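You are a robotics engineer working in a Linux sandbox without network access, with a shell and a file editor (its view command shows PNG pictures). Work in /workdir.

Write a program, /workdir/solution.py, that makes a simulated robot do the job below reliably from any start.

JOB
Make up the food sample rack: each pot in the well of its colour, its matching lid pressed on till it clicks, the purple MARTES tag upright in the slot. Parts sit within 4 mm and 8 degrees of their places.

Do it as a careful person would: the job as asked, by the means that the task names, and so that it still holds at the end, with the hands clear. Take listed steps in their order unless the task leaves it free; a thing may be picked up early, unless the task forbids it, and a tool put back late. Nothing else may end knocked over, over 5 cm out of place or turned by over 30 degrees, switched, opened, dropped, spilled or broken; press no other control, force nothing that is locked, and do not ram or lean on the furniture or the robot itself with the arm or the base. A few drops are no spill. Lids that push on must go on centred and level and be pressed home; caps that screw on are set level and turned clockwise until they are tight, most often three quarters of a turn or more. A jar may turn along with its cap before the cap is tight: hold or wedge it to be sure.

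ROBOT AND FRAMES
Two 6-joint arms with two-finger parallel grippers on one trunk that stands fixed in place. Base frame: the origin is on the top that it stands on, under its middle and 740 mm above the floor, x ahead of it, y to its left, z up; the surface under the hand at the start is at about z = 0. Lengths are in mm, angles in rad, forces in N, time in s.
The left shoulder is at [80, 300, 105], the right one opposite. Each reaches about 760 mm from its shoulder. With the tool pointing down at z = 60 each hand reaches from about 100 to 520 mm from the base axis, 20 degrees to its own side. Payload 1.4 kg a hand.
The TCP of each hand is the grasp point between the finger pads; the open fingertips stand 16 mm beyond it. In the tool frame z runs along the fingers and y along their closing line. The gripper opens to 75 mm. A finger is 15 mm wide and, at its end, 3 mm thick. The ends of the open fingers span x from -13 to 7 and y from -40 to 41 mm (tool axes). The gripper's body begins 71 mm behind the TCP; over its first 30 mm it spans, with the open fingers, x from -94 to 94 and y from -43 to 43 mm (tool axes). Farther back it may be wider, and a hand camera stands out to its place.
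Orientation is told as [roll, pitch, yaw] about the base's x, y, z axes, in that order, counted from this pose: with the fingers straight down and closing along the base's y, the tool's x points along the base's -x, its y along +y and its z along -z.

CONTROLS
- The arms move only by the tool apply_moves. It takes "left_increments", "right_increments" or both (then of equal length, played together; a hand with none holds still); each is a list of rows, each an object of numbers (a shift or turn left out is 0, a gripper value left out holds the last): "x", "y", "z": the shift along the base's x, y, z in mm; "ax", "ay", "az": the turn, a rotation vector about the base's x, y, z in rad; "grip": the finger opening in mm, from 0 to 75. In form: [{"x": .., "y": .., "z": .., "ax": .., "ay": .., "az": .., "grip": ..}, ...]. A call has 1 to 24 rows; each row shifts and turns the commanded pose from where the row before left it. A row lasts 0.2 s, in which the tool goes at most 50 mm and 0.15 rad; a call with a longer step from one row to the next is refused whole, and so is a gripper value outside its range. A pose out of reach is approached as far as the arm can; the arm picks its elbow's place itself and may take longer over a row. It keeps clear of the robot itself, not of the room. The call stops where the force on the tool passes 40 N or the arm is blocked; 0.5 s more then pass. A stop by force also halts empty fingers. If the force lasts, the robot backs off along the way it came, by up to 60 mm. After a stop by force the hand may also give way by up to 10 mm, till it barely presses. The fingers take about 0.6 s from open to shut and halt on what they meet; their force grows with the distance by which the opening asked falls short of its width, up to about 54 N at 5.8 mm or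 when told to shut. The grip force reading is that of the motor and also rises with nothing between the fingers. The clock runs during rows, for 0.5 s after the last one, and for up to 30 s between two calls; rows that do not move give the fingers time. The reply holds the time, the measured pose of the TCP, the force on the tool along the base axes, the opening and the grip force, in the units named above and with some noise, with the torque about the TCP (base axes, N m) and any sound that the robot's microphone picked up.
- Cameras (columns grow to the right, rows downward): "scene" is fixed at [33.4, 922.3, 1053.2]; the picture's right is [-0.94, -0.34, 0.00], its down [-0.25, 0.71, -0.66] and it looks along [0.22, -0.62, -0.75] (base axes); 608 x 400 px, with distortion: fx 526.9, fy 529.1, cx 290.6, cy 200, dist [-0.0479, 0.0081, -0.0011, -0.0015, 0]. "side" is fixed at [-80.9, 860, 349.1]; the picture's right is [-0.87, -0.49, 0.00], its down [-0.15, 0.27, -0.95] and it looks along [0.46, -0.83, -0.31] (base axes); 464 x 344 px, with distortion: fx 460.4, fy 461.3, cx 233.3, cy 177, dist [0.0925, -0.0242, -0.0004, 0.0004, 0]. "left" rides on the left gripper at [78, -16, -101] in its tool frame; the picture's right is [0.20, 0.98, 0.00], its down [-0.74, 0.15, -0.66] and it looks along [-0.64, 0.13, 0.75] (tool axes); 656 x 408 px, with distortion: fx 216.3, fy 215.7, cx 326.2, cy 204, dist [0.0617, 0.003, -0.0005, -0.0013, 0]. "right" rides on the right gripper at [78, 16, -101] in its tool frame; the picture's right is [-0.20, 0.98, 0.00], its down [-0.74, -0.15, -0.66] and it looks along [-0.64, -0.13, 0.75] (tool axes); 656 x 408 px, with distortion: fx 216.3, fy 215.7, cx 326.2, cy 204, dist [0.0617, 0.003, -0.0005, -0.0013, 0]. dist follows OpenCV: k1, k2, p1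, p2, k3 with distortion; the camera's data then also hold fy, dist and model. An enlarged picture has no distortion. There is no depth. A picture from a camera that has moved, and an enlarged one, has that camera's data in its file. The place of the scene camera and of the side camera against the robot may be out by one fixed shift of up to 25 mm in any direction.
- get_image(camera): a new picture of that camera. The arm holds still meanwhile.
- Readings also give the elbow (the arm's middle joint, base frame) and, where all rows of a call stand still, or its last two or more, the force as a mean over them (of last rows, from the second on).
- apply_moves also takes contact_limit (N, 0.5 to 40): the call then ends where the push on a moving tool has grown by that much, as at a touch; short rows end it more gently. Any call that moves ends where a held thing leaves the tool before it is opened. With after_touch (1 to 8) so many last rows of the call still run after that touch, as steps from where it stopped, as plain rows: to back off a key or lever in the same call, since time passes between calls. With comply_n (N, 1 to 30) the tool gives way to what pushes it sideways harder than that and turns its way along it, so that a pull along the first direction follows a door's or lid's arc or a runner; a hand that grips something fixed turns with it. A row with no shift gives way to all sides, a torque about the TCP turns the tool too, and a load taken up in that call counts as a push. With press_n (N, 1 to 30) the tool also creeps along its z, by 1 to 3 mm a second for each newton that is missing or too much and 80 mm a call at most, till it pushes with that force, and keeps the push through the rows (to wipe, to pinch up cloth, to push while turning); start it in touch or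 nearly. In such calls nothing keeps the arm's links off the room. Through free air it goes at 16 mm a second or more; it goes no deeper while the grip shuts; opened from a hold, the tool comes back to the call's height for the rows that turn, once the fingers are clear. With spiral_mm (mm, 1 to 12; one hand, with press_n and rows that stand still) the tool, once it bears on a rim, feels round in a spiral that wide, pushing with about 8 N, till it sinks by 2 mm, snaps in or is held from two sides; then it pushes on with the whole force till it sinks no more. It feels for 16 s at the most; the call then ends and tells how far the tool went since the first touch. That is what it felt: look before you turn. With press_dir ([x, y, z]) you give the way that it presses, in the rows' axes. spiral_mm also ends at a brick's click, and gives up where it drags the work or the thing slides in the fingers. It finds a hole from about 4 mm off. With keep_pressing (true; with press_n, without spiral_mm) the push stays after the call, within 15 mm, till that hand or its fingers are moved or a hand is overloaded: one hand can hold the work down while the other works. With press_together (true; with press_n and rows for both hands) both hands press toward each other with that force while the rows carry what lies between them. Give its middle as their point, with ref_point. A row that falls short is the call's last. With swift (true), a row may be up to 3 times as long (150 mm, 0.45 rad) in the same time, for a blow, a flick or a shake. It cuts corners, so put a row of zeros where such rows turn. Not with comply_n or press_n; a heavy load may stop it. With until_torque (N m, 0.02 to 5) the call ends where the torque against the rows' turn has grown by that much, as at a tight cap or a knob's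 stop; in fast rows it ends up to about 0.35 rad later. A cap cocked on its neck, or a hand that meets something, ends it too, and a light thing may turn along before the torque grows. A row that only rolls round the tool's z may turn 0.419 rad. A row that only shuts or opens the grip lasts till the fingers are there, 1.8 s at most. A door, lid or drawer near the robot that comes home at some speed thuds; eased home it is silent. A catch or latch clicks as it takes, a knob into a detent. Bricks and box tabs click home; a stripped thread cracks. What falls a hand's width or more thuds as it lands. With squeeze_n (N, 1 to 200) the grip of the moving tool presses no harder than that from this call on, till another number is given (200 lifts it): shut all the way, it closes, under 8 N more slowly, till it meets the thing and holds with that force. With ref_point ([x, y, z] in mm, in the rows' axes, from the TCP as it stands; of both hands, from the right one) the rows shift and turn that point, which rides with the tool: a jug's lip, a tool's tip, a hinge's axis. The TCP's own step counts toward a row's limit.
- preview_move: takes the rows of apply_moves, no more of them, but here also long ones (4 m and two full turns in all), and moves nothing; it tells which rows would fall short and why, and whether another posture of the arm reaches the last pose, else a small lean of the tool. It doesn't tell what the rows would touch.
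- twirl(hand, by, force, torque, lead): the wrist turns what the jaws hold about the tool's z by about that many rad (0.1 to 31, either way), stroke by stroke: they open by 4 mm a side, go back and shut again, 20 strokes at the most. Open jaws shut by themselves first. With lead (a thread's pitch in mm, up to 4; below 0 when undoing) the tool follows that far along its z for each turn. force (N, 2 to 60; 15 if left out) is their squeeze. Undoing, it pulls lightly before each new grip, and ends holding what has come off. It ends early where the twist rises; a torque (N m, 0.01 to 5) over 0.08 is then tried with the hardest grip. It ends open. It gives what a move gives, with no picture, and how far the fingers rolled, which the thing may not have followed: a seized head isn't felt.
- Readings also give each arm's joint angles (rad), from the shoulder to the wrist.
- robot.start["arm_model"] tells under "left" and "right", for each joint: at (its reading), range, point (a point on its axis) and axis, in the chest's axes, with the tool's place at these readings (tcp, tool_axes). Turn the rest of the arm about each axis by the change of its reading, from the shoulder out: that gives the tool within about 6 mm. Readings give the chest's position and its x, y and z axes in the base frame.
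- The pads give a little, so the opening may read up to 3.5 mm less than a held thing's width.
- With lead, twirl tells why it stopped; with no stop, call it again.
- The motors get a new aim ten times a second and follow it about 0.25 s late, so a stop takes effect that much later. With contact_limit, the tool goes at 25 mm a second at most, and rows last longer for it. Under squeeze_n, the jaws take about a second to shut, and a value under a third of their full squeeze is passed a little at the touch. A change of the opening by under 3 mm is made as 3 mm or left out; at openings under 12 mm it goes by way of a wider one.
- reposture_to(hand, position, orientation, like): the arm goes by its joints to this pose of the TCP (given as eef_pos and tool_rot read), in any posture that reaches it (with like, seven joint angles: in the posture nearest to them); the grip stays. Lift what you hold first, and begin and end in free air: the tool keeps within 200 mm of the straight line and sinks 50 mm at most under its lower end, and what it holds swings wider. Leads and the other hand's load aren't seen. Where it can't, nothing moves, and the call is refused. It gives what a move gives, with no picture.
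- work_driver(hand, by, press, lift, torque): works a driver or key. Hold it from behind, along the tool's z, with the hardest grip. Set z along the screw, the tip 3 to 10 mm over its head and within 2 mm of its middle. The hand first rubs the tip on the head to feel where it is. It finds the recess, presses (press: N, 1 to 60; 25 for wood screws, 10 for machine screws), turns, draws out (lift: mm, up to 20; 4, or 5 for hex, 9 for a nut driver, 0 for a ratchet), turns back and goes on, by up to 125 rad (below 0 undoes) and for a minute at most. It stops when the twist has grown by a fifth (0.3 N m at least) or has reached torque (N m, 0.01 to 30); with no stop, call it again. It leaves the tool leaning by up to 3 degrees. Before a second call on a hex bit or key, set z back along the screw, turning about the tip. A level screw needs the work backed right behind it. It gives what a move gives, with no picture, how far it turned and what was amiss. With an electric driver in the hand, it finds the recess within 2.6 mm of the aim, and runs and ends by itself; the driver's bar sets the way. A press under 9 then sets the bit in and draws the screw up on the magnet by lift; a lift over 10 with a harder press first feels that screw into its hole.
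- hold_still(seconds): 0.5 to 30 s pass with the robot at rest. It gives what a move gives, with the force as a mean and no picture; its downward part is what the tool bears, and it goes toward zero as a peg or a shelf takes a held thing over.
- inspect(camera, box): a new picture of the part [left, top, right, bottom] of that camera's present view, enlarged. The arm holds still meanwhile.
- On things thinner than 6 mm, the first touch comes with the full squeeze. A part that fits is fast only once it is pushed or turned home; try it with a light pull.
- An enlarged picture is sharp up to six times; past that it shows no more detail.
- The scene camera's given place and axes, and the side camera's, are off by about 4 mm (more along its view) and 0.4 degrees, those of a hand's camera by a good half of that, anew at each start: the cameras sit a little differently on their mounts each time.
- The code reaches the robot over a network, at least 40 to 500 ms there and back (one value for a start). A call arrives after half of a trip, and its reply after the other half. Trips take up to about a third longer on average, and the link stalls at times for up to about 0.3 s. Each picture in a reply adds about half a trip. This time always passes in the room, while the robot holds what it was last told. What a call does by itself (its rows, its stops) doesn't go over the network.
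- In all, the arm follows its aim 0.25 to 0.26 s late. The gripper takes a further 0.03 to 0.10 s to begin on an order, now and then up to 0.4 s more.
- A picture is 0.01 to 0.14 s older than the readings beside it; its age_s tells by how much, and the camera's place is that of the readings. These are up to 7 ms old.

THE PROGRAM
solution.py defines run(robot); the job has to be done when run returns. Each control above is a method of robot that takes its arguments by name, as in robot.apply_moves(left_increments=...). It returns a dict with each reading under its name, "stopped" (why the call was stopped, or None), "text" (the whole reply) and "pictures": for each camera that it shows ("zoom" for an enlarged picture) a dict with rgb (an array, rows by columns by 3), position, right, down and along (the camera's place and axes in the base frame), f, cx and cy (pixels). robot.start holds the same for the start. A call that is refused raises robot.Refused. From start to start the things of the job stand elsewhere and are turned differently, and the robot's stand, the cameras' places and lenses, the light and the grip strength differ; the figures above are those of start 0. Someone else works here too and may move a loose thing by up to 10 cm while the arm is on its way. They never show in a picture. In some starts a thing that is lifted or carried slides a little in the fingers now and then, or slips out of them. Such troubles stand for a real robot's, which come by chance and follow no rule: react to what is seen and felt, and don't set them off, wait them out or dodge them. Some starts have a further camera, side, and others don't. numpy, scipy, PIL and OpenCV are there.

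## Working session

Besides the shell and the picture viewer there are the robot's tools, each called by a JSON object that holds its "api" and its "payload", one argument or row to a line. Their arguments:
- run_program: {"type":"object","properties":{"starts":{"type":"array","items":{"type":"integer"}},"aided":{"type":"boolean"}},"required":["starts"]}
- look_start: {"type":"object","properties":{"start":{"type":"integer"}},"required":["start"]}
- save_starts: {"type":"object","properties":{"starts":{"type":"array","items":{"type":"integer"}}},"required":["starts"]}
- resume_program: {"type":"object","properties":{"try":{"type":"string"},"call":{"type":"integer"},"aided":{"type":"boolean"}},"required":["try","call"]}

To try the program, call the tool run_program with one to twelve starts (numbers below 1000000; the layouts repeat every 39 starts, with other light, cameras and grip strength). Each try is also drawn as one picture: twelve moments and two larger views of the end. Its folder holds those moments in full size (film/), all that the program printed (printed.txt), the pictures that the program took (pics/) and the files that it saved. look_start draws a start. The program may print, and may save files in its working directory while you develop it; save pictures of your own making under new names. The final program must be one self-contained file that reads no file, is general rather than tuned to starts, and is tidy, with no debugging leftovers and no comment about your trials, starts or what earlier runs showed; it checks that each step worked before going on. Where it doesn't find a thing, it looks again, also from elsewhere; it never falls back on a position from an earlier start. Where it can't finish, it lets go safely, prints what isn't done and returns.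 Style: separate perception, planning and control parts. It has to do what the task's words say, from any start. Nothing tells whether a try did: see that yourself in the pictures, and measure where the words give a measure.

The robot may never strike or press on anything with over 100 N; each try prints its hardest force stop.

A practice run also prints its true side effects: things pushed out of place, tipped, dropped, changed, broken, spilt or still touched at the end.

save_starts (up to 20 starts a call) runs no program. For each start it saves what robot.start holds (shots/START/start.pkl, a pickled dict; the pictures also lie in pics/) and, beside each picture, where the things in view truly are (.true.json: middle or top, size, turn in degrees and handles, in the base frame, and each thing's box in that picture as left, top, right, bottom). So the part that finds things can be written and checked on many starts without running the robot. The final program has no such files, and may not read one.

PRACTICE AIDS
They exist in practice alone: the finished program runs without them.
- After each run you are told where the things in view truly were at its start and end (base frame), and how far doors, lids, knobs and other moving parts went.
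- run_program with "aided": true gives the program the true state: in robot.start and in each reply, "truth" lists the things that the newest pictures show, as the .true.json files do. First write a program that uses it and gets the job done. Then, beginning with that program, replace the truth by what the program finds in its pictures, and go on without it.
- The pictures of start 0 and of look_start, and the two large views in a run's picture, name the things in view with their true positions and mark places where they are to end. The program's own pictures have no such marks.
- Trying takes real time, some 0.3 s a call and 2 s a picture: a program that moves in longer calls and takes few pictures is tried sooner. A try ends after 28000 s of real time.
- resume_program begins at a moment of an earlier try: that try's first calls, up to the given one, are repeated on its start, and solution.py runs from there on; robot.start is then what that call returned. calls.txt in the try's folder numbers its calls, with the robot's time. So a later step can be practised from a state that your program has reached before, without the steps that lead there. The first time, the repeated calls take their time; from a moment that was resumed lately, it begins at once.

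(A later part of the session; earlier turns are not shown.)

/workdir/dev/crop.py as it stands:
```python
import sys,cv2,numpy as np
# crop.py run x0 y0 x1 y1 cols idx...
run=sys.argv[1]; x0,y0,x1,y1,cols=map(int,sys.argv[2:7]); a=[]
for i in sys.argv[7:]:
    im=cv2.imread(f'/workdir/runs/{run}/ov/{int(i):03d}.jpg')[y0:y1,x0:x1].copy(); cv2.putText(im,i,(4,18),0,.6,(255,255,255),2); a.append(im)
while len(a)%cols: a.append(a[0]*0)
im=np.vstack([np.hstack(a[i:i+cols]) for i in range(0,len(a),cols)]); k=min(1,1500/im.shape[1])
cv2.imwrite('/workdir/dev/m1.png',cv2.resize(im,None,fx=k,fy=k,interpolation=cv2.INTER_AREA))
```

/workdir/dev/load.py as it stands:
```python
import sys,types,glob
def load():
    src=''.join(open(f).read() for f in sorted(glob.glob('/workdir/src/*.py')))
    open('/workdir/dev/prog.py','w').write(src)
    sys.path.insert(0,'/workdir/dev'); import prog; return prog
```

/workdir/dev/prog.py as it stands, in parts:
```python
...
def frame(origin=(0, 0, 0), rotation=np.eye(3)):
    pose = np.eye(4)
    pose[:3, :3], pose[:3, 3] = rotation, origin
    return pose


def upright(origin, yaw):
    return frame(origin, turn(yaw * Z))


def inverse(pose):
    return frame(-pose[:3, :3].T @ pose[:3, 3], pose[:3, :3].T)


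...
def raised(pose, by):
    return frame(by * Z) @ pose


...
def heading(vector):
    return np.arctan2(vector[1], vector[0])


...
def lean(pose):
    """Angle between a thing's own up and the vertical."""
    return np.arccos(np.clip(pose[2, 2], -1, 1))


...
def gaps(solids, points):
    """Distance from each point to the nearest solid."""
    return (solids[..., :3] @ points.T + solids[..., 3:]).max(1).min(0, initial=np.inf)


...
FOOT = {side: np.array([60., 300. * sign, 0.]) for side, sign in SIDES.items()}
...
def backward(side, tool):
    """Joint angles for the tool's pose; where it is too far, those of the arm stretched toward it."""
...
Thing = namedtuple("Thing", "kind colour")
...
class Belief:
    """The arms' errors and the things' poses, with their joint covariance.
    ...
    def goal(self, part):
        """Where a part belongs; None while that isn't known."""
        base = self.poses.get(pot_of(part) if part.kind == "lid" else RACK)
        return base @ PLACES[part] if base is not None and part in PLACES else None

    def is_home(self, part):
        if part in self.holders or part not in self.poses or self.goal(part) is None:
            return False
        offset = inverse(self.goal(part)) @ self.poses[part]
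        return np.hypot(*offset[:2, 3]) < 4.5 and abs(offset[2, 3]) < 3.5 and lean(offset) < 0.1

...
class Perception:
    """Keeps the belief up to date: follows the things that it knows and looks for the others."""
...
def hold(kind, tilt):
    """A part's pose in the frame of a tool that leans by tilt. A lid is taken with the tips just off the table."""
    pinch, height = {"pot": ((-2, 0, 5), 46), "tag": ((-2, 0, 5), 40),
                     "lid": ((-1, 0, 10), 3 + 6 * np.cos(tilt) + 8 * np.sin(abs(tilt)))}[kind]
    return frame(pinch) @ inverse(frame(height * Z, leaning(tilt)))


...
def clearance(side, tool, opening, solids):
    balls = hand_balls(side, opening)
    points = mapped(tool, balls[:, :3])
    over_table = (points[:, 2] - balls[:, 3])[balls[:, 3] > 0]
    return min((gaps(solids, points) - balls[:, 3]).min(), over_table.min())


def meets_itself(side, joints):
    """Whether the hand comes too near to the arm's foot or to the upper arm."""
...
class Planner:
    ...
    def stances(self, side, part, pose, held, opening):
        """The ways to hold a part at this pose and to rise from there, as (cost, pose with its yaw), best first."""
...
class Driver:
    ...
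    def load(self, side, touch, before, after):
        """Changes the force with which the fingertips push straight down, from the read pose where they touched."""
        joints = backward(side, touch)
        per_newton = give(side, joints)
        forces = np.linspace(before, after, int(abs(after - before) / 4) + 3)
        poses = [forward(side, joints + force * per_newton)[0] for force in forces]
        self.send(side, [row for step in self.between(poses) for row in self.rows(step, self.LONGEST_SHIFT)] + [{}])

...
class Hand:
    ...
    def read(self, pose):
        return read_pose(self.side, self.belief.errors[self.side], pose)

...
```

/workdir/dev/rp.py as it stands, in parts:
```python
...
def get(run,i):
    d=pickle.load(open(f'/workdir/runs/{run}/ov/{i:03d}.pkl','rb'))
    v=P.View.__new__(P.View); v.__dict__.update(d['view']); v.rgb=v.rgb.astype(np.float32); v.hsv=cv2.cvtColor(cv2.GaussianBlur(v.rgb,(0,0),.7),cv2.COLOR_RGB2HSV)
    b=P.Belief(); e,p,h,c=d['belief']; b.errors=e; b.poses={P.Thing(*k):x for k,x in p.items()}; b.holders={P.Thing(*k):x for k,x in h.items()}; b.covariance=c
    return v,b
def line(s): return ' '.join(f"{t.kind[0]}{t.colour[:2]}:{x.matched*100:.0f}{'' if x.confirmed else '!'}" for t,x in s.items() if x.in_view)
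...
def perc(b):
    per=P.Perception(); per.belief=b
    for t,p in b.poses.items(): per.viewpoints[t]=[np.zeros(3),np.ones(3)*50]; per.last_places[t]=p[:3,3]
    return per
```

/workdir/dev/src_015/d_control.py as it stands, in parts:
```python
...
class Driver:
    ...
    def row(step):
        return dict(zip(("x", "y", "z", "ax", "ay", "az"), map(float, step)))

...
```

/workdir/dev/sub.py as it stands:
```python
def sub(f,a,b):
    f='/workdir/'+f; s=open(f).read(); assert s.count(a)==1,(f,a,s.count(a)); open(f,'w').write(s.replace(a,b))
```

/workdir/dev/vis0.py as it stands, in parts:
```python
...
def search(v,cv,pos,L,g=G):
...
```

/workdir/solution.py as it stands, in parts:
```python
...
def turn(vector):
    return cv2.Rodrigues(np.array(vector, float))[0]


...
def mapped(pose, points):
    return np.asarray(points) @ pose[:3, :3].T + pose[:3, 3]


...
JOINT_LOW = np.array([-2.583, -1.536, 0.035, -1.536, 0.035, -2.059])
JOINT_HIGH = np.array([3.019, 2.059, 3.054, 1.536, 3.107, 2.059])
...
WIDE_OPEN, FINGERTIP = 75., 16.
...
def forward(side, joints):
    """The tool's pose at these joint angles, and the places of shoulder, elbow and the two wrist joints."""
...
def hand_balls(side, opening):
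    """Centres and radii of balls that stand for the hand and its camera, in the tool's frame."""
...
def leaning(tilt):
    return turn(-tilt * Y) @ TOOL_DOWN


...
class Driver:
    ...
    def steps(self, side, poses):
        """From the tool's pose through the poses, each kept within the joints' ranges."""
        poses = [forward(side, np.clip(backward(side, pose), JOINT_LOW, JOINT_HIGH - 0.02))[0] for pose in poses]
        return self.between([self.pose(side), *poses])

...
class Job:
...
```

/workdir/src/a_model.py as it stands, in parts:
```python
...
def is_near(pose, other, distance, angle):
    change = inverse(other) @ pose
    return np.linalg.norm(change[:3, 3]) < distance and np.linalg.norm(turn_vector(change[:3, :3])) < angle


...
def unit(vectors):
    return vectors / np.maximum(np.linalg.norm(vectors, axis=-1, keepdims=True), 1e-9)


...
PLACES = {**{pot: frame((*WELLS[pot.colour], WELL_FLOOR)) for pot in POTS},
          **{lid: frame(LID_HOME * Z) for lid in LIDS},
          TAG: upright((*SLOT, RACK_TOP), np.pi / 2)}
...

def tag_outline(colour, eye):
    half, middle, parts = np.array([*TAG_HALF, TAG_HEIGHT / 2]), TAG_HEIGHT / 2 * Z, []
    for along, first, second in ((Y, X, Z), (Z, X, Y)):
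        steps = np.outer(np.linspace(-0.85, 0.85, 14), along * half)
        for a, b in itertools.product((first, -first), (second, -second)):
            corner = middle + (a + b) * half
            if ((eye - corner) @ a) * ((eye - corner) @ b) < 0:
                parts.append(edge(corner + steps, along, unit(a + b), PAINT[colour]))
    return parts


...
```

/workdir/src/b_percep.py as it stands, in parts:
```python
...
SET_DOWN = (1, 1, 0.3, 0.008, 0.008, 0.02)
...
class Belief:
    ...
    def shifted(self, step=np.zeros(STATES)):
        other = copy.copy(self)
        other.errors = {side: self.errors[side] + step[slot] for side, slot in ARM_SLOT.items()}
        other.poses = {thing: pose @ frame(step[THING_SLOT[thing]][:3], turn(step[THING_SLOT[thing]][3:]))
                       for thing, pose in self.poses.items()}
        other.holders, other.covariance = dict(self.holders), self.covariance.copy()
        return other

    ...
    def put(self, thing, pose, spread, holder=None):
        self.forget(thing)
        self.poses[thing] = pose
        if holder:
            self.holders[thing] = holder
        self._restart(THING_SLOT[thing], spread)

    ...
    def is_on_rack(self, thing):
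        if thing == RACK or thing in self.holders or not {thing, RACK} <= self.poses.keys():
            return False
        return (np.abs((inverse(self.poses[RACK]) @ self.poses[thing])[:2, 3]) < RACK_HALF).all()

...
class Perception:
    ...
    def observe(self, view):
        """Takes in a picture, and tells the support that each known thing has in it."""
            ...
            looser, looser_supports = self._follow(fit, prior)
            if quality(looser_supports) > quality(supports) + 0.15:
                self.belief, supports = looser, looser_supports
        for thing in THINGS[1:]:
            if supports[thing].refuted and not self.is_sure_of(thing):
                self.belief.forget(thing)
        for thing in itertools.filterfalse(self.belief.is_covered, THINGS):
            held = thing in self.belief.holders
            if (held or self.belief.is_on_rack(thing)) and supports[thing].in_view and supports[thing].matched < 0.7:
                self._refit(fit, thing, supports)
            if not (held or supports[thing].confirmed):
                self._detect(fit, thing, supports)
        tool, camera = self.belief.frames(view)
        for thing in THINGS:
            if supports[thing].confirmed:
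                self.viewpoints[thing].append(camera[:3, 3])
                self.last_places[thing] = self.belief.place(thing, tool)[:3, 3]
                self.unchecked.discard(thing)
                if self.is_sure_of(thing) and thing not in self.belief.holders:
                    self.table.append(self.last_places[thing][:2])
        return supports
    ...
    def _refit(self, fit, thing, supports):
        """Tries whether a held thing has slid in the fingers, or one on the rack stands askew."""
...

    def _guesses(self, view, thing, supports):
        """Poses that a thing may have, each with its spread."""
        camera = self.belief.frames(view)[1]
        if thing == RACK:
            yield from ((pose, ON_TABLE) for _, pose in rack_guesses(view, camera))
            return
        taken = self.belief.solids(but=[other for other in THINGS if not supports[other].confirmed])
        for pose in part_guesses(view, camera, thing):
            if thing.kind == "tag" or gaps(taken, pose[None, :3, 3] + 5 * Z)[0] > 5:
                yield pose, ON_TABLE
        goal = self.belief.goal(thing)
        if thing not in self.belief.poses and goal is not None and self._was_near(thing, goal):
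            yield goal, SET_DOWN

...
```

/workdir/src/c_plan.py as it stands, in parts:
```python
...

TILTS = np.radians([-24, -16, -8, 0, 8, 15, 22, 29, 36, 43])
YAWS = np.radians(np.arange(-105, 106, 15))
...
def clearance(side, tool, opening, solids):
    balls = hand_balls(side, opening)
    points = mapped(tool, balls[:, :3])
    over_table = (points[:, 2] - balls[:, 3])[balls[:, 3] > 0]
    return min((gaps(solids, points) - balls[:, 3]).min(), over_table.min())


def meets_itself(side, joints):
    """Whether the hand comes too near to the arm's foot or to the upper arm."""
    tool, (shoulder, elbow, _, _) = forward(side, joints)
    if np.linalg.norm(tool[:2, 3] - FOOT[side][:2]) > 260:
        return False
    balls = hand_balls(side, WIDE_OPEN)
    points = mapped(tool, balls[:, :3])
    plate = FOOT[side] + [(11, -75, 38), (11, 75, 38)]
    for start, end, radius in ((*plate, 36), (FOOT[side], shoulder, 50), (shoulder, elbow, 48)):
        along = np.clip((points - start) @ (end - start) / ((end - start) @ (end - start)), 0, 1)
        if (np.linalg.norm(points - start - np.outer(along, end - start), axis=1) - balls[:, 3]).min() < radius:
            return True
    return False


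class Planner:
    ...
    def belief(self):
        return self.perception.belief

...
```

View /workdir/dev/m1.png

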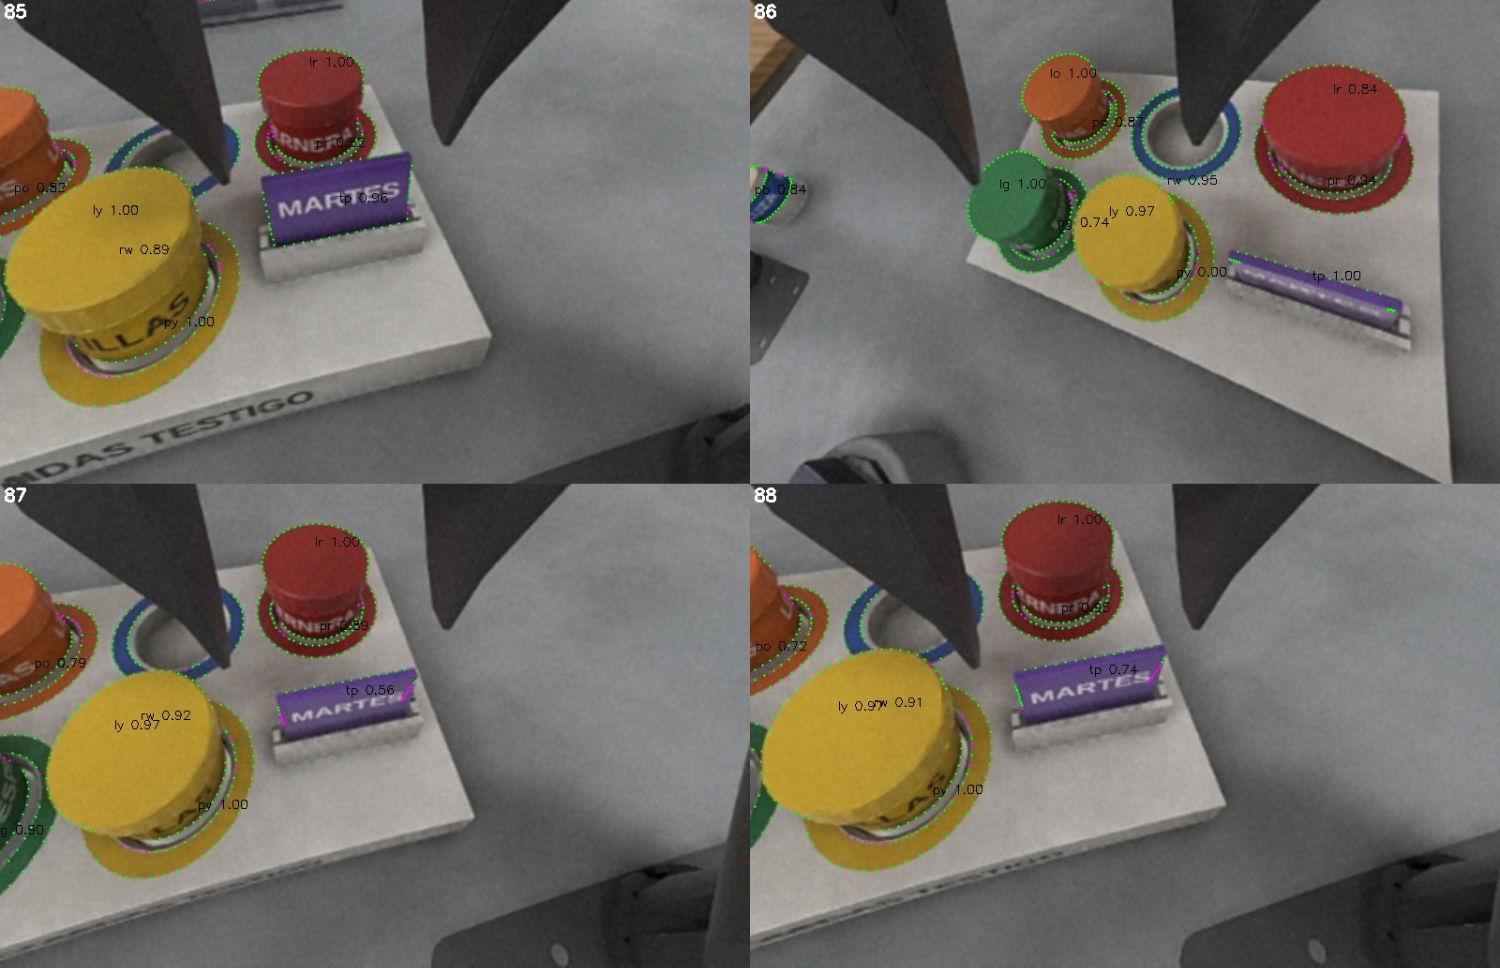

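```bash
cd /workdir/dev; cat > t23.py <<'E'
from rp import *
def bel(run,i):
    d=pickle.load(open(f'/workdir/runs/{run}/ov/{i:03d}.pkl','rb'))
    b=P.Belief(); e,p,h,c=d['belief']; b.errors=e; b.poses={P.Thing(*k):x for k,x in p.items()}; b.holders={P.Thing(*k):x for k,x in h.items()}
    return b
for d in sorted(sum([glob.glob('/workdir/runs/'+g) for g in sys.argv[1].split(',')],[])):
    run=os.path.basename(d); n=len(glob.glob(d+'/ov/*.pkl')); prev=None
    for i in range(16,n):
        b=bel(run,i)
        if prev:
            for t in P.PLACES:
                if prev.is_home(t) and not b.is_home(t) and t not in b.holders:
                    o=P.inverse(b.goal(t))@b.poses[t] if t in b.poses and b.goal(t) is not None else None
                    print(run,'view',i-1,t.kind,t.colour,None if o is None else (o[:3,3],round(np.degrees(P.lean(o)))))
        prev=b
E
python3 t23.py '021_*,023_*,024_*'
cat > t24.py <<'E'
from rp import *
from multiprocessing import Pool
pl=P.Planner(P.Perception())
def cell(a):
    kind,x,y=a; part=P.Thing(kind,'red'); pose=P.frame((x,y,0))
    if P.gaps(P.FIXTURES,np.array([[x,y,10.]]))[0]<25: return '#'
    r=''
    for side in P.SIDES:
        if any(pl.stances(side,part,pose,P.hold(kind,t),P.WIDE_OPEN) for t in P.TILTS): r+=side[0]
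    return {'':'.','l':'l','r':'r','lr':'b'}[r]
if __name__=='__main__':
  with Pool(8) as p:
    ys=range(700,-41,-20); xs=list(range(700,560,-20))+[400]+list(range(220,-61,-20))
    for x in xs: print('%4d'%x,'   '.join(''.join(p.map(cell,[(k,x,y) for y in ys])) for k in('pot','lid')))
E
nproc; time python3 t24.py
```

```text
024_start133 view 86 tag purple (array([10.1,  0.3, -2. ]), 11)
024_start142 view 122 tag purple (array([ 0.9,  0.9, -4.4]), 3)
2
 700 ......................................   ................lllllllll.............
 680 ..............lllllllllllll...........   ...........lllllllllllllllllll........
 660 ..........lllllllllllllllllllll.......   .........lllllllllllllllllllllll......
 640 ........lllllllllllllllllllllllll.....   ......lllllllllllllllllllllllllllll.rr
 620 ......lllllllllllllllllllllllllllll.rr   ....llllllllllllllllllllllllllllllbbbr
 600 ....llllllllllllllllllllllllllllllbbbr   ...llllllllllllllllllllllllllllllbbbbb
 580 ..llllllllllllllllllllllllllllllbbbbbb   .llllllllllllllllllllllllllllllbbbbbbb
 400 llllllllllllllllllllllllbbbbbbbbbbbbbb   lllllllllllllllllllllllbbbbbbbbbbbbbbb
 220 llllllllllllllllllllbbbbbbbbbbbbbbbbbb   lllllllllllllllllllbbbbbbbbbbbbbbbbbbb
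 200 llllllllllllllllllllbbbbbbbbbbbbbbbbbb   lllllllllllllllllllbbbbbbbbbbbbbbbbbbb
 180 lllllllllllllllllllbbbbbbbbbbbbbbbbbbb   lllllllllllllllllllbbbbbbbbbbbbbbbbbbb
 160 lllllllllllllllllllllbbbbbbbbbbbbbbbbb   lllllllllllllllllllllbbbbbbbbbbbbbbbbb
 140 llllllllllllllll.....rrbbbbbbbbbbbbbbb   lllllllllllllllll....rbbbbbbbbbbbbbbbb
 120 llllllllllllll#############bbbbbbbbbbb   llllllllllllll#############bbbbbbbbbbb
 100 llllllllllllll#############bbbbbbbbbbb   llllllllllllll#############bbbbbbbbbbb
  80 llllllllllllll#############bbbbbbb###b   llllllllllllll#############bbbbbbb###b
  60 llllllllllllll#############bbbbb######   llllllllllllll#############bbbbb######
  40 llllllllllllll#############bbbbb######   llllllllllllll#############bbbbb######
  20 llllllllllllll#############bbbb#######   llllllllllllll#############bbbb#######
   0 llllllllllllll#############bbbb#######   llllllllllllll#############bbbb#######
 -20 lllllllllllllllll....rrbbbbbbbb#######   llllllllllllllll.....rbbbbbbbbb#######
 -40 lllllllllllllllll...lbbbbbbbbbbl######   lllllllllllllllllllllbbbbbbbbbbl######
 -60 lllllllllllllllllllbbbbbbbbbbbbb######   lllllllllllllllllllbbbbbbbbbbbbb######
real	0m27.222s
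user	0m52.416s
sys	0m0.152s
```

```bash
cd /workdir/dev; sed -i 's/TILTS = np.radians(\[-24, -16, -8, 0, 8, 15, 22, 29, 36, 43\])/TILTS = np.radians([-40, -32, -24, -16, -8, 0, 8, 15, 22, 29, 36, 43, 52])/' ../src/c_plan.py; sed -i 's/xs=list(range(700,560,-20))+\[400\]+list(range(220,-61,-20))/xs=[740,720,700,680,160,150,140,130,-20,-40]/' t24.py; python3 t24.py
cat > t25.py <<'E'
# all sideways jumps of things on the table between consecutive sightings (moved by someone)
import pickle,glob,numpy as np,re
for d in sorted(glob.glob('/workdir/runs/0*_start*/log.txt')):
    if '/022_' in d or '/023_' in d: continue
    L=open(d).read().split('\n'); cur=''
    for i,l in enumerate(L):
        if l.startswith('====='): cur=l[6:]; start=i
        if re.match(r"Setback.*(has been moved|isn't where)",l) and cur:
            T=[x for x in L[start:i+8] if 'TRUTH' in x and re.search(r', (29|7|32)\.0\]',x)]
            if T:
                p=np.array(eval(re.search(r'\[.*\]',T[0]).group(0)))
                print(d.split('/')[3],cur,p[:2],'r',int(min(np.hypot(p[0]-60,p[1]-300),np.hypot(p[0]-60,p[1]+300))))
E
python3 t25.py | uniq
```

```text
 740 ......................................   ......................................
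 720 ..............lllllllllllll...........   ......................................
 700 ..........lllllllllllllllllllll.......   ................lllllllll.............
 680 .......lllllllllllllllllllllllllll...r   ...........lllllllllllllllllll........
 160 llllllllllllllllllllbbbbbbbbbbbbbbbbbb   lllllllllllllllllllllbbbbbbbbbbbbbbbbb
 150 llllllllllllllllll..rrrbbbbbbbbbbbbbbb   lllllllllllllllllllllbbbbbbbbbbbbbbbbb
 140 llllllllllllllll....rrrbbbbbbbbbbbbbbb   lllllllllllllllll....rbbbbbbbbbbbbbbbb
 130 llllllllllllllll.....rrrbbbbbbbbbbbbbb   llllllllllllllll......rbbbbbbbbbbbbbbb
 -20 lllllllllllllllll...rrrbbbbbbbb#######   llllllllllllllll.....rbbbbbbbbb#######
 -40 lllllllllllllllll...bbbbbbbbbbbl######   lllllllllllllllllllllbbbbbbbbbbl######
013_start2 the blue lid [ 327. -380.] r 278
013_start8 the yellow pot [230. 194.] r 200
014_start10 the blue pot [196. 412.] r 176
014_start11 the yellow pot [476. 404.] r 428
015_start33 the orange lid [ 318. -321.] r 258
017_start26 the blue pot [326. 199.] r 284
021_start111 the green pot [399. 109.] r 389
021_start114 the green pot [216. 211.] r 179
021_start117 the blue pot [335. 306.] r 275
021_start141 the yellow pot [454.  58.] r 462
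024_start133 the blue pot [144. 302.] r 84
024_start135 the yellow lid [ 306. -192.] r 268
024_start136 the blue pot [394. -12.] r 441
024_start138 the yellow pot [547. 402.] r 497
024_start140 the orange lid [ 345. -343.] r 288
```

```bash
cd /workdir/dev; cat > t26.py <<'E'
from rp import *
pl=P.Planner(P.Perception()); part=P.Thing('pot','blue'); pos=np.array([144,302,0.])
for side in P.SIDES:
  print(side,'yaw',*['%9d'%y for y in range(-90,91,30)])
  for t in (-60,-50,-40,-32,-24,-8,8,29,43,52):
    held=P.hold('pot',np.radians(t)); row=[]
    for y in np.radians(range(-90,91,30)):
        tool=P.upright(pos,P.heading(pos-P.FOOT[side])+y)@P.inverse(held); j=P.backward(side,tool)
        m=np.minimum(j-P.JOINT_LOW,P.JOINT_HIGH-j); m[2]=min(m[2],j[2]-P.ELBOW_BENT)
        c=min(P.clearance(side,P.raised(tool,h),75,P.FIXTURES) for h in (0,28))
        row.append('%s%s c%3d'%('j%d'%(m.argmin()+1) if m.min()<0.05 else 'ok','S' if P.meets_itself(side,j) else ' ',c))
    print('%8d'%t,*['%9s'%r for r in row])
E
python3 t26.py; python3 crop.py 024_start133 0 0 1312 816 2 22 23
```

```text
left yaw       -90       -60       -30         0        30        60        90
     -60  okS c -3  okS c  0  okS c  5  ok  c  5  okS c  5  okS c  0  okS c -3
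     -50  okS c -4  okS c  0  okS c 16  okS c 32  okS c 16  okS c  0  okS c -4
     -40  okS c -7  okS c  0  okS c 16  okS c 31  okS c 16  okS c  0  okS c -7
     -32  okS c-11  okS c  0  okS c 17  okS c 19  okS c 17  okS c  0  okS c-11
     -24  okS c-16  okS c  0  okS c 17  okS c 17  okS c 17  okS c  0  okS c-16
      -8  okS c-21  okS c  0  okS c  4  okS c  4  okS c  4  okS c  0  okS c-21
       8  okS c-21  okS c-18  okS c-16  okS c-16  okS c -4  okS c-18  okS c-21
      29  j6S c-21  okS c-31  okS c-13  okS c-22  okS c -6  okS c-31  j6S c-21
      43  j6S c-17  j6S c-33  j4S c-18  j6S c-25  j4S c-18  j6S c-33  j6S c-17
      52  j6S c-16  j6S c-32  j6S c-26  j6S c-26  j6S c-26  j6S c-32  j6S c-16
right yaw       -90       -60       -30         0        30        60        90
     -60  j4  c  5  j4  c  5  j4  c  3  j4  c -3  j4  c-19  j4  c-35  j4  c-40
     -50  j3  c 28  j4  c 23  j4  c  3  j4  c  0  j4  c-24  j4  c-38  j3  c-44
     -40  j3  c 28  j4  c 23  j4  c  3  j4  c -1  j4  c-26  j4  c-39  j3  c-50
     -32  j3  c 19  j4  c 19  j4  c  4  j4  c -3  j4  c-25  j4  c-39  j3  c-56
     -24  j3  c 17  j3  c 17  j4  c  4  j4  c -7  j4  c-27  j3  c-37  j3  c-45
      -8  j3  c  4  j3  c  4  j3  c  4  j3  c-18  j3  c-27  j3  c-31  j3  c-25
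       8  j3  c-16  j3  c-16  j3  c -8  j3  c-22  j3  c-27  j3  c-26  j3  c-14
      29  j3  c-21  j3  c-21  j3  c-31  j3  c-22  j3  c-17  j3  c -6  j3  c 26
      43  j3  c-18  j3  c-18  ok  c-36  ok  c-22  ok  c-11  j3  c 12  j3  c 32
      52  j3  c-26  j3  c-26  ok  c-40  ok  c-20  ok  c -4  j3  c 13  j3  c 30
```

View /workdir/runs/024_start133/film.png

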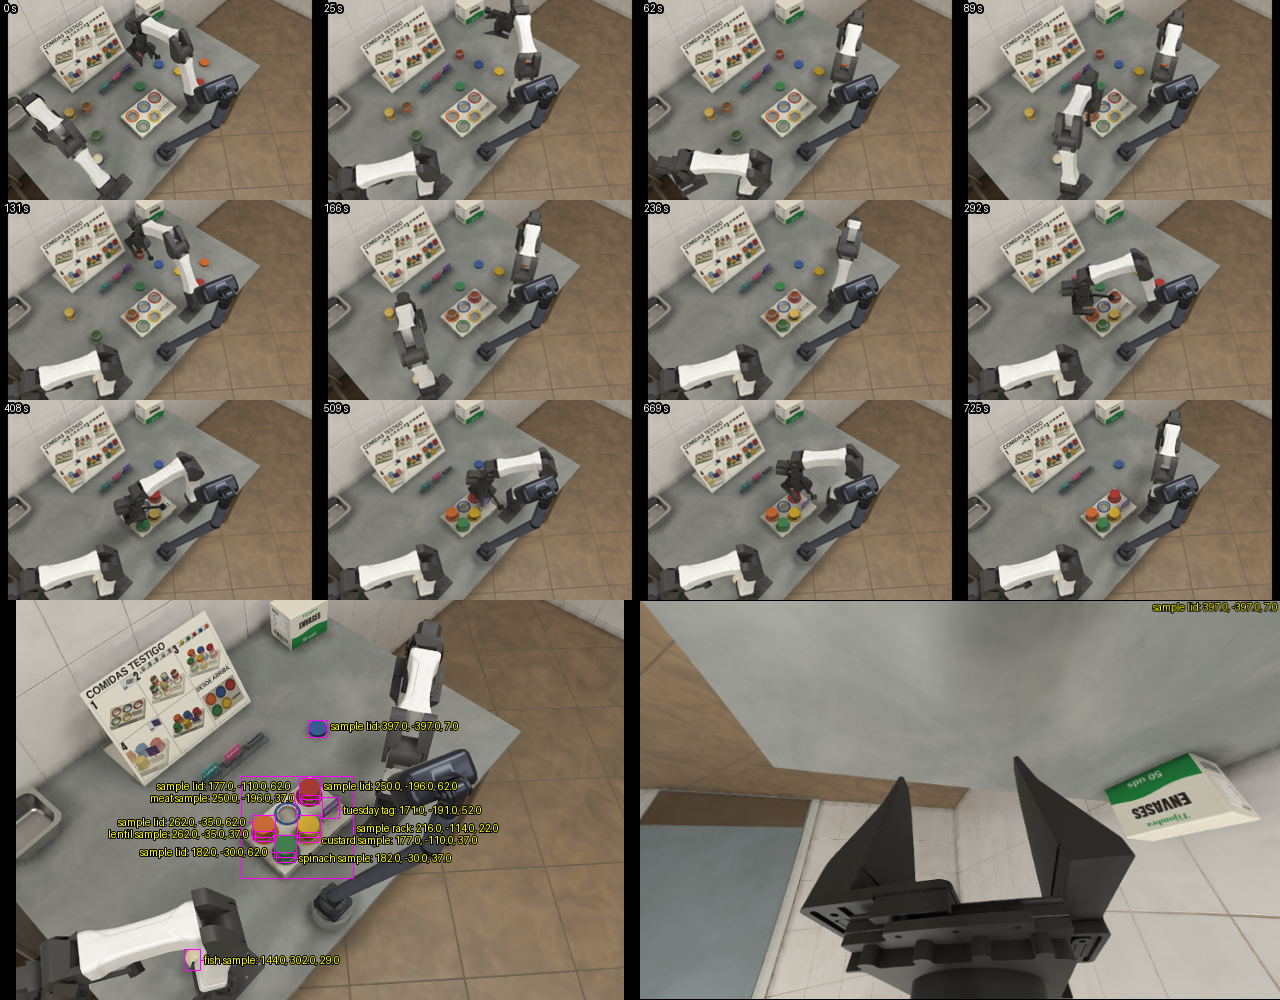

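```bash
cd /workdir; cat > dev/pv.py <<'E'

def run(robot):
    import sys; sys.stdout=open('log.txt','w',buffering=1)
    job=Job(robot); d=job.driver; pl=job.planner; side='left'
    def margins(j):
        tool,(shoulder,elbow,_,_)=forward(side,j); balls=hand_balls(side,WIDE_OPEN); points=mapped(tool,balls[:,:3]); plate=FOOT[side]+[(11,-75,38),(11,75,38)]; out=[]
        for start,end,radius in ((*plate,36),(FOOT[side],shoulder,50),(shoulder,elbow,48)):
            along=np.clip((points-start)@(end-start)/((end-start)@(end-start)),0,1)
            g=np.linalg.norm(points-start-np.outer(along,end-start),axis=1)-balls[:,3]-radius; out.append('%d%s'%(g.min(),'c' if g.argmin() in(4,5) else 'b' if g.argmin()<4 else 'f'))
        return out
    for kind in ('pot','lid'):
      for r in (70,84,95):
        for t in (-16,-24,-32,-40,-50,-60):
            tool=frame((60+r,300,0))@inverse(hold(kind,np.radians(t)))
            way=[frame((90,0,70))@tool,raised(tool,70),raised(tool,28),tool]
            rows=[dict(zip(d.AXES,map(float,s))) for s in d.steps(side,way)]
            o=robot.preview_move(left_increments=rows)
            print(kind,r,t,[margins(backward(side,w)) for w in way[1:]],[str(v)[:150] for a,v in o.items() if 'short' in a])
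E
cat src/*.py dev/pv.py > solution.py
```

```text
(no output)
```

{"api": "run_program", "payload": {
  "starts": [133],
  "aided": true
}}

```text
start 133: the program ran to its end; ended at 7 s after 36 calls; force stops 0; side effects: none; picture: runs/025_start133/film.png
truly, at the start (base frame, mm): sample rack middle [216.0, -114.0, 22.0], turned -94.0 degrees; lentil sample middle [471.0, 90.0, 29.0], turned 3.0 degrees; fish sample middle [213.0, 240.0, 29.0], turned -151.0 degrees; meat sample middle [519.0, -362.0, 29.0], turned 118.0 degrees; spinach sample middle [310.0, 164.0, 29.0], turned 16.0 degrees; custard sample middle [508.0, 174.0, 29.0], turned 43.0 degrees; tuesday tag middle [500.0, -235.0, 32.0], turned -90.0 degrees; sample lid middle [204.0, -590.0, 7.0], turned -30.0 degrees; sample lid middle [397.0, -397.0, 7.0], turned 119.0 degrees; sample lid middle [136.0, -450.0, 7.0], turned 5.0 degrees; sample lid middle [370.0, -205.0, 7.0], turned 43.0 degrees; sample lid middle [274.0, -436.0, 7.0], turned -69.0 degrees; thursday tag middle [500.0, -150.0, 32.0], turned -90.0 degrees; tag holder middle [500.0, -150.0, 12.0], turned -90.0 degrees; monday tag middle [500.0, -65.0, 32.0], turned -90.0 degrees; steel pan middle [730.0, 380.0, 33.0], turned -87.0 degrees
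truly, at the end (base frame, mm): sample rack middle [216.0, -114.0, 22.0], turned -94.0 degrees; lentil sample middle [471.0, 90.0, 29.0], turned 3.0 degrees; fish sample middle [213.0, 240.0, 29.0], turned -151.0 degrees; meat sample middle [519.0, -362.0, 29.0], turned 118.0 degrees; spinach sample middle [310.0, 164.0, 29.0], turned 16.0 degrees; custard sample middle [508.0, 174.0, 29.0], turned 43.0 degrees; tuesday tag middle [500.0, -235.0, 32.0], turned -90.0 degrees; sample lid middle [204.0, -590.0, 7.0], turned -30.0 degrees; sample lid middle [397.0, -397.0, 7.0], turned 119.0 degrees; sample lid middle [136.0, -450.0, 7.0], turned 5.0 degrees; sample lid middle [370.0, -205.0, 7.0], turned 43.0 degrees; sample lid middle [274.0, -436.0, 7.0], turned -69.0 degrees; thursday tag middle [500.0, -150.0, 32.0], turned -90.0 degrees; tag holder middle [500.0, -150.0, 12.0], turned -90.0 degrees; monday tag middle [500.0, -65.0, 32.0], turned -90.0 degrees; steel pan middle [730.0, 380.0, 33.0], turned -87.0 degrees
```

```bash
cd /workdir; cat src/*.py > solution.py; sed -E "s/'//g" runs/025_start133/log.txt | cut -c1-210
```

```text
pot 70 -16 [[48f, 5f, -12c], [18f, 10f, -29c], [11f, 0c, -39c]] ["row 3, 4 (row 3: the arm would meet the robots body; short by 36.0 mm and 0.052 rad; no clear posture reaches the last pose from here; it does w
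pot 70 -24 [[49f, 5f, -11c], [18f, 9f, -24c], [10f, 7c, -32c]] ["row 3, 4 (row 3: the arm would meet the robots body; short by 26.0 mm and 0.052 rad; no clear posture reaches the last pose from here; it does wi
pot 70 -32 [[50f, 4f, -9c], [19f, 8f, -20c], [9f, 12f, -25c]] ["row 3, 4 (row 3: the arm would meet the robots body; short by 19.0 mm and 0.07 rad; no clear posture reaches the last pose from here; it does with
pot 70 -40 [[50f, 4f, -9c], [20f, 8f, -16c], [9f, 11f, -19c]] ["row 3, 4 (row 3: the arm would meet the robots body; short by 8.0 mm and 0.035 rad; no clear posture reaches the last pose from here; it does with
pot 70 -50 [[50f, 5f, -8c], [21f, 7f, -12c], [9f, 11f, -12c]] ["row 4 (row 4: the arm would meet the robots body; short by 13.0 mm and 0.0 rad; another posture of the arm reaches the last pose)"]
pot 70 -60 [[50f, 5f, -8c], [22f, 7f, -9c], [10f, 11f, -7c]] []
pot 84 -16 [[56f, 16f, -7c], [31f, 21f, -21c], [25f, 1c, -30c]] ["row 3, 4 (row 3: the arm would meet the robots body; short by 24.0 mm and 0.017 rad; no clear posture reaches the last pose from here; it does w
pot 84 -24 [[57f, 15f, -5c], [31f, 20f, -16c], [24f, 12c, -23c]] ["row 3, 4 (row 3: the arm would meet the robots body; short by 12.0 mm and 0.017 rad; no clear posture reaches the last pose from here; it does 
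pot 84 -32 [[58f, 15f, -3c], [31f, 19f, -11c], [23f, 23f, -16c]] ["row 4 (row 4: the arm would meet the robots body; short by 29.0 mm and 0.0 rad; no clear posture reaches the last pose from here; it does with 
pot 84 -40 [[59f, 14f, -3c], [31f, 18f, -8c], [23f, 22f, -10c]] []
pot 84 -50 [[59f, 15f, -2c], [32f, 18f, -4c], [23f, 22f, -3c]] []
pot 84 -60 [[59f, 15f, -2c], [34f, 17f, -2c], [23f, 22f, 0c]] []
pot 95 -16 [[64f, 25f, -2c], [41f, 30f, -15c], [36f, 5c, -23c]] ["row 3, 4 (row 3: the arm would meet the robots body; short by 11.0 mm and 0.0 rad; no clear posture reaches the last pose from here; it does wit
pot 95 -24 [[65f, 24f, 0c], [41f, 29f, -9c], [35f, 18c, -15c]] ["row 4 (row 4: the arm would meet the robots body; short by 22.0 mm and 0.0 rad; no clear posture reaches the last pose from here; it does with th
pot 95 -32 [[65f, 23f, 0c], [41f, 28f, -5c], [34f, 31c, -8c]] []
pot 95 -40 [[66f, 23f, 1c], [41f, 27f, -2c], [34f, 32f, -2c]] []
pot 95 -50 [[67f, 23f, 1c], [42f, 27f, 1c], [34f, 31f, 2c]] []
pot 95 -60 [[67f, 24f, 1c], [43f, 26f, 2c], [34f, 31f, 6c]] []
lid 70 -16 [[27f, 10f, -23c], [13f, -2c, -38c], [20f, -29c, -46c]] ["row 2, 3, 4 (row 2: the arm would meet the robots body; short by 24.0 mm and 0.0 rad; no clear posture reaches the last pose from here; it do
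lid 70 -24 [[28f, 10f, -19c], [13f, 6c, -30c], [20f, -18c, -36c]] ["row 2, 3, 4 (row 2: the arm would meet the robots body; short by 14.0 mm and 0.0 rad; no clear posture reaches the last pose from here; it doe
lid 70 -32 [[29f, 9f, -15c], [13f, 15f, -23c], [19f, -4c, -26c]] ["row 2, 3, 4 (row 2: the arm would meet the robots body; short by 7.0 mm and 0.0 rad; no clear posture reaches the last pose from here; it does 
lid 70 -40 [[30f, 9f, -12c], [13f, 15f, -16c], [18f, 9c, -16c]] ["row 3, 4 (row 3: the arm would meet the robots body; short by 37.0 mm and 0.017 rad; no clear posture reaches the last pose from here; it does w
lid 70 -50 [[32f, 9f, -9c], [13f, 15f, -9c], [18f, 19f, -6c]] []
lid 70 -60 [[31f, 9f, -7c], [14f, 15f, -3c], [18f, 19f, 2c]] []
lid 84 -16 [[38f, 21f, -16c], [27f, 0c, -30c], [33f, -24c, -37c]] ["row 2, 3, 4 (row 2: the arm would meet the robots body; short by 10.0 mm and 0.0 rad; no clear posture reaches the last pose from here; it doe
lid 84 -24 [[39f, 20f, -11c], [27f, 12c, -21c], [33f, -9c, -26c]] ["row 3, 4 (row 3: the arm would meet the robots body; short by 42.0 mm and 0.0 rad; no clear posture reaches the last pose from here; it does w
lid 84 -32 [[40f, 20f, -7c], [27f, 25c, -13c], [32f, 5c, -15c]] ["row 3, 4 (row 3: the arm would meet the robots body; short by 21.0 mm and 0.0 rad; no clear posture reaches the last pose from here; it does wit
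lid 84 -40 [[41f, 20f, -4c], [27f, 26f, -7c], [31f, 21c, -6c]] []
lid 84 -50 [[42f, 19f, -2c], [27f, 26f, 0c], [31f, 30f, 3c]] []
lid 84 -60 [[43f, 20f, 0c], [28f, 26f, 3c], [31f, 31f, 10c]] []
lid 95 -16 [[48f, 30f, -10c], [38f, 4c, -22c], [44f, -18c, -29c]] ["row 3, 4 (row 3: the arm would meet the robots body; short by 39.0 mm and 0.0 rad; no clear posture reaches the last pose from here; it does w
lid 95 -24 [[49f, 29f, -5c], [38f, 18c, -13c], [43f, -2c, -17c]] ["row 3, 4 (row 3: the arm would meet the robots body; short by 16.0 mm and 0.0 rad; no clear posture reaches the last pose from here; it does wi
lid 95 -32 [[49f, 29f, -1c], [38f, 32c, -6c], [42f, 14c, -7c]] []
lid 95 -40 [[50f, 29f, 0c], [38f, 35f, 0c], [42f, 30c, 1c]] []
lid 95 -50 [[52f, 28f, 3c], [38f, 35f, 5c], [41f, 40f, 9c]] []
lid 95 -60 [[53f, 29f, 4c], [39f, 36f, 9c], [41f, 40f, 15c]] []
```

```bash
cd /workdir; cat > dev/pv.py <<'E'

def run(robot):
    import sys; sys.stdout=open('log.txt','w',buffering=1)
    job=Job(robot); d=job.driver; pl=job.planner; side='left'; rng=np.random.default_rng(0)
    def margins(j):
        tool,(shoulder,elbow,_,_)=forward(side,j); balls=hand_balls(side,WIDE_OPEN); points=mapped(tool,balls[:,:3]); plate=FOOT[side]+[(11,-75,38),(11,75,38)]; out=[]
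        for start,end,radius in ((*plate,36),(FOOT[side],shoulder,50),(shoulder,elbow,48)):
            along=np.clip((points-start)@(end-start)/((end-start)@(end-start)),0,1)
            g=np.linalg.norm(points-start-np.outer(along,end-start),axis=1)-balls[:,3]-radius; out.append(g.min())
        return out,g.argmin()
    n=0
    while n<160:
        r,z,yaw,t=rng.uniform(70,190),rng.uniform(10,150),rng.uniform(-1.8,1.8),rng.uniform(-.9,.8)
        tool=frame((60+r,300,z),turn(yaw*Z)@leaning(t)); j=backward(side,tool); m,b=margins(j)
        if min(m[:2])<3 or not -12<m[2]<2 or min((j-JOINT_LOW).min(),(JOINT_HIGH-j).min())<.05: continue
        n+=1; rows=[dict(zip(d.AXES,map(float,s))) for s in d.steps(side,[frame((90,0,20))@tool,tool])]
        o=robot.preview_move(left_increments=rows)
        print(round(m[2],1),b,int(r),int(z),int(np.degrees(yaw)),int(np.degrees(t)),'BAD' if any('short' in a for a in o) else 'ok',[str(v)[:60] for a,v in o.items() if 'short' in a])
E
cat src/*.py dev/pv.py > solution.py
```

```text
(no output)
```

{"api": "run_program", "payload": {
  "starts": [133],
  "aided": true
}}

```text
start 133: the program ran to its end; ended at 33 s after 160 calls; force stops 0; side effects: none; picture: runs/026_start133/film.png
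truly, at the start (base frame, mm): sample rack middle [216.0, -114.0, 22.0], turned -94.0 degrees; lentil sample middle [471.0, 90.0, 29.0], turned 3.0 degrees; fish sample middle [213.0, 240.0, 29.0], turned -151.0 degrees; meat sample middle [519.0, -362.0, 29.0], turned 118.0 degrees; spinach sample middle [310.0, 164.0, 29.0], turned 16.0 degrees; custard sample middle [508.0, 174.0, 29.0], turned 43.0 degrees; tuesday tag middle [500.0, -235.0, 32.0], turned -90.0 degrees; sample lid middle [204.0, -590.0, 7.0], turned -30.0 degrees; sample lid middle [397.0, -397.0, 7.0], turned 119.0 degrees; sample lid middle [136.0, -450.0, 7.0], turned 5.0 degrees; sample lid middle [370.0, -205.0, 7.0], turned 43.0 degrees; sample lid middle [274.0, -436.0, 7.0], turned -69.0 degrees; thursday tag middle [500.0, -150.0, 32.0], turned -90.0 degrees; tag holder middle [500.0, -150.0, 12.0], turned -90.0 degrees; monday tag middle [500.0, -65.0, 32.0], turned -90.0 degrees; steel pan middle [730.0, 380.0, 33.0], turned -87.0 degrees
truly, at the end (base frame, mm): sample rack middle [216.0, -114.0, 22.0], turned -94.0 degrees; lentil sample middle [471.0, 90.0, 29.0], turned 3.0 degrees; fish sample middle [213.0, 240.0, 29.0], turned -151.0 degrees; meat sample middle [519.0, -362.0, 29.0], turned 118.0 degrees; spinach sample middle [310.0, 164.0, 29.0], turned 16.0 degrees; custard sample middle [508.0, 174.0, 29.0], turned 43.0 degrees; tuesday tag middle [500.0, -235.0, 32.0], turned -90.0 degrees; sample lid middle [204.0, -590.0, 7.0], turned -30.0 degrees; sample lid middle [397.0, -397.0, 7.0], turned 119.0 degrees; sample lid middle [136.0, -450.0, 7.0], turned 5.0 degrees; sample lid middle [370.0, -205.0, 7.0], turned 43.0 degrees; sample lid middle [274.0, -436.0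, 7.0], turned -69.0 degrees; thursday tag middle [500.0, -150.0, 32.0], turned -90.0 degrees; tag holder middle [500.0, -150.0, 12.0], turned -90.0 degrees; monday tag middle [500.0, -65.0, 32.0], turned -90.0 degrees; steel pan middle [730.0, 380.0, 33.0], turned -87.0 degrees
```

```bash
cd /workdir; cat src/*.py > solution.py; f=runs/026_start133/log.txt; awk '{k=int(($1+12)/2)*2-12; n[k]++; if($7=="BAD")b[k]++} END{for(k=-12;k<2;k+=2)print k,n[k],b[k]+0}' $f; grep BAD $f | sort -rn | head -12 | cut -c1-100
```

```text
-12 13 3
-10 25 3
-8 24 5
-6 19 3
-4 21 3
-2 29 1
0 29 1
0.3 4 152 38 -24 -2 BAD ["row 2 (row 2: the arm would meet the robot's body; short by "]
-1.1 63 75 100 25 31 BAD ["row 2 (row 2: the arm would meet the robot's body; short by "]
-2.4 4 159 83 -9 11 BAD ["row 2 (row 2: the arm would meet the robot's body; short by "]
-2.7 4 141 32 -5 -9 BAD ["row 2 (row 2: the arm would meet the robot's body; short by "]
-3.5 4 136 42 -4 -10 BAD ["row 2 (row 2: the arm would meet the robot's body; short by "]
-4.5 4 145 47 -20 -3 BAD ["row 2 (row 2: the arm would meet the robot's body; short by "]
-4.7 4 151 115 -19 26 BAD ["row 2 (row 2: the arm would meet the robot's body; short by "]
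-5.7 4 101 16 -61 -27 BAD ["row 2 (row 2: the arm would meet the robot's body; short by "]
-6.2 4 125 105 -29 25 BAD ["row 2 (row 2: the arm would meet the robot's body; short by "]
-6.5 4 143 67 -3 2 BAD ["row 2 (row 2: the arm would meet the robot's body; short by "]
-6.5 4 116 24 -33 -22 BAD ["row 2 (row 2: the arm would meet the robot's body; short by "]
-7.2 4 120 28 -16 -20 BAD ["row 2 (row 2: the arm would meet the robot's body; short by "]
```

```bash
cd /workdir/dev; python3 - <<'E'
from sub import sub
sub('src/c_plan.py','np.radians([-40, -32,','np.radians([-50, -40, -32,')
sub('src/c_plan.py','''[balls[:, 3] > 0]''','''[balls[:, 2] < 0]''')
sub('src/c_plan.py','''    """Whether the hand comes too near to the arm's foot or to the upper arm."""''','''    """Whether the hand comes too near to the arm's foot or to the upper arm. Leaning inward it may come nearer."""''')
sub('src/c_plan.py','''    for start, end, radius in ((*plate, 36), (FOOT[side], shoulder, 50), (shoulder, elbow, 48)):''','''    inward = max(tool[:3, 2] @ unit((FOOT[side] - shoulder) * [1, 1, 0]), 0)
    for start, end, radius in ((*plate, 36), (FOOT[side], shoulder, 50), (shoulder, elbow, 48 - 12 * inward)):''')
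sub('src/a_model.py','''def tag_outline(colour, eye):
    half,''','''def tag_outline(colour, eye):
    """Nothing where the tag is seen edge on: there its lettering runs into its edges."""
    if abs(eye[0]) < 0.2 * np.linalg.norm(eye):
        return []
    half,''')
sub('src/b_percep.py','''            if (held or self.belief.is_on_rack(thing)) and supports[thing].in_view and supports[thing].matched < 0.7:
                self._refit(fit, thing, supports)
''','''            if (held or self.belief.is_on_rack(thing)) and supports[thing].in_view and supports[thing].matched < 0.7:
                self._refit(fit, thing, supports)
            if thing in PLACES and self.belief.is_on_rack(thing) and not self.belief.is_home(thing):
                self._try_home(fit, thing, supports)
''')
sub('src/b_percep.py','''    def _guesses(self, view''','''    def _try_home(self, fit, part, supports):
        """Takes a part that seems to stand askew on the rack to be in its place, if that fits about as well."""
        goal = self.belief.goal(part)
        if goal is None or not is_near(frame(goal[:3, 3]), frame(self.belief.poses[part][:3, 3]), 30, 1):
            return
        trial = self.belief.shifted()
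        trial.put(part, goal, SET_DOWN)
        trial, support = fit.run(trial, [part])
        if support[part].convincing and support[part].matched > supports[part].matched - 0.05:
            self.belief, supports[part] = trial, support[part]

    def _guesses(self, view''')
E
python3 t24.py; cat > t27.py <<'E'
# replay views a..b of a run from the stored belief
from rp import *
run,a,b=sys.argv[1],int(sys.argv[2]),int(sys.argv[3]); t=P.Thing(*sys.argv[4].split(','))
per=perc(get(run,a)[1])
for i in range(a,b+1):
    v=get(run,i)[0]; s=per.observe(v); B=per.belief
    o=P.inverse(B.goal(t))@B.poses[t] if t in B.poses else np.eye(4)*np.nan
    print(i,line(s),'| rel',o[:3,3],round(np.degrees(P.lean(o)),1),B.is_home(t))
E
python3 t27.py 024_start133 86 88 tag,purple;python3 t27.py 024_start133 87 88 tag,purple; python3 t27.py 024_start142 121 124 tag,purple
```

```text
 740 ......................................   ......................................
 720 ..............lllllllllllll...........   ......................................
 700 ..........lllllllllllllllllllll.......   ................lllllllll.............
 680 .......lllllllllllllllllllllllllll...r   ...........lllllllllllllllllll........
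 160 llllllllllllllllllllbbbbbbbbbbbbbbbbbb   lllllllllllllllllllllbbbbbbbbbbbbbbbbb
 150 lllllllllllllllllll.rrbbbbbbbbbbbbbbbb   lllllllllllllllllllllbbbbbbbbbbbbbbbbb
 140 llllllllllllllll....rrrbbbbbbbbbbbbbbb   lllllllllllllllll....rbbbbbbbbbbbbbbbb
 130 llllllllllllllll.....rrrbbbbbbbbbbbbbb   lllllllllllllllll.....rbbbbbbbbbbbbbbb
 -20 lllllllllllllllll...rrrbbbbbbbb#######   llllllllllllllll.....rbbbbbbbbb#######
 -40 lllllllllllllllll...bbbbbbbbbbbl######   lllllllllllllllllllllbbbbbbbbbbl######
86 rwh:95 por:87 pbl:84 pre:94 pgr:74 lor:100 lre:84 lgr:100 lye:97 | rel [ 0.   0.1 -0.5] 0.0 True
87 rwh:92 por:79 pre:89 pgr:90 pye:100 lor:100 lre:100 lgr:88 lye:97 tpu:56 | rel [-0.   0.2 -0.5] 0.1 True
88 rwh:91 por:72 pre:95 pgr:82 pye:100 lor:100 lre:100 lgr:87 lye:100 tpu:79 | rel [ 0.1  0.1 -0.6] 0.1 True
87 rwh:92 por:79 pre:89 pgr:90 pye:100 lor:100 lre:100 lgr:88 lye:97 tpu:56 | rel [ 9.8  0.4 -0.4] 10.8 False
88 rwh:91 por:72 pre:95 pgr:82 pye:100 lor:100 lre:100 lgr:87 lye:97 tpu:79 | rel [ 0.   0.  -0.3] 0.3 True
121 rwh:94 pgr:65 pye:81 lbl:89 lre:100 lgr:97 lye:97 tpu:88 | rel [-0.7 -0.4 -0.4] 0.2 True
122 rwh:94 pbl:95 pgr:64 pye:95 lor:100 lbl:94 lre:94 lgr:92 lye:100 tpu:72 tpi:98 tte:92 | rel [ 0.9  0.9 -4.5] 3.4 False
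123 rwh:87 por:76 pre:82 pgr:76 pye:82 lor:100 lre:100 lgr:94 lye:100 tpu:47! tpi:94 tte:94 | rel [ 0.8  0.9 -4.5] 3.4 False
124 rwh:87 por:76 pre:86 pgr:71 pye:83 lor:12! lre:100 lgr:94 lye:100 tpu:41! tpi:90 tte:94 | rel [ 0.8  0.9 -4.5] 3.4 False
```

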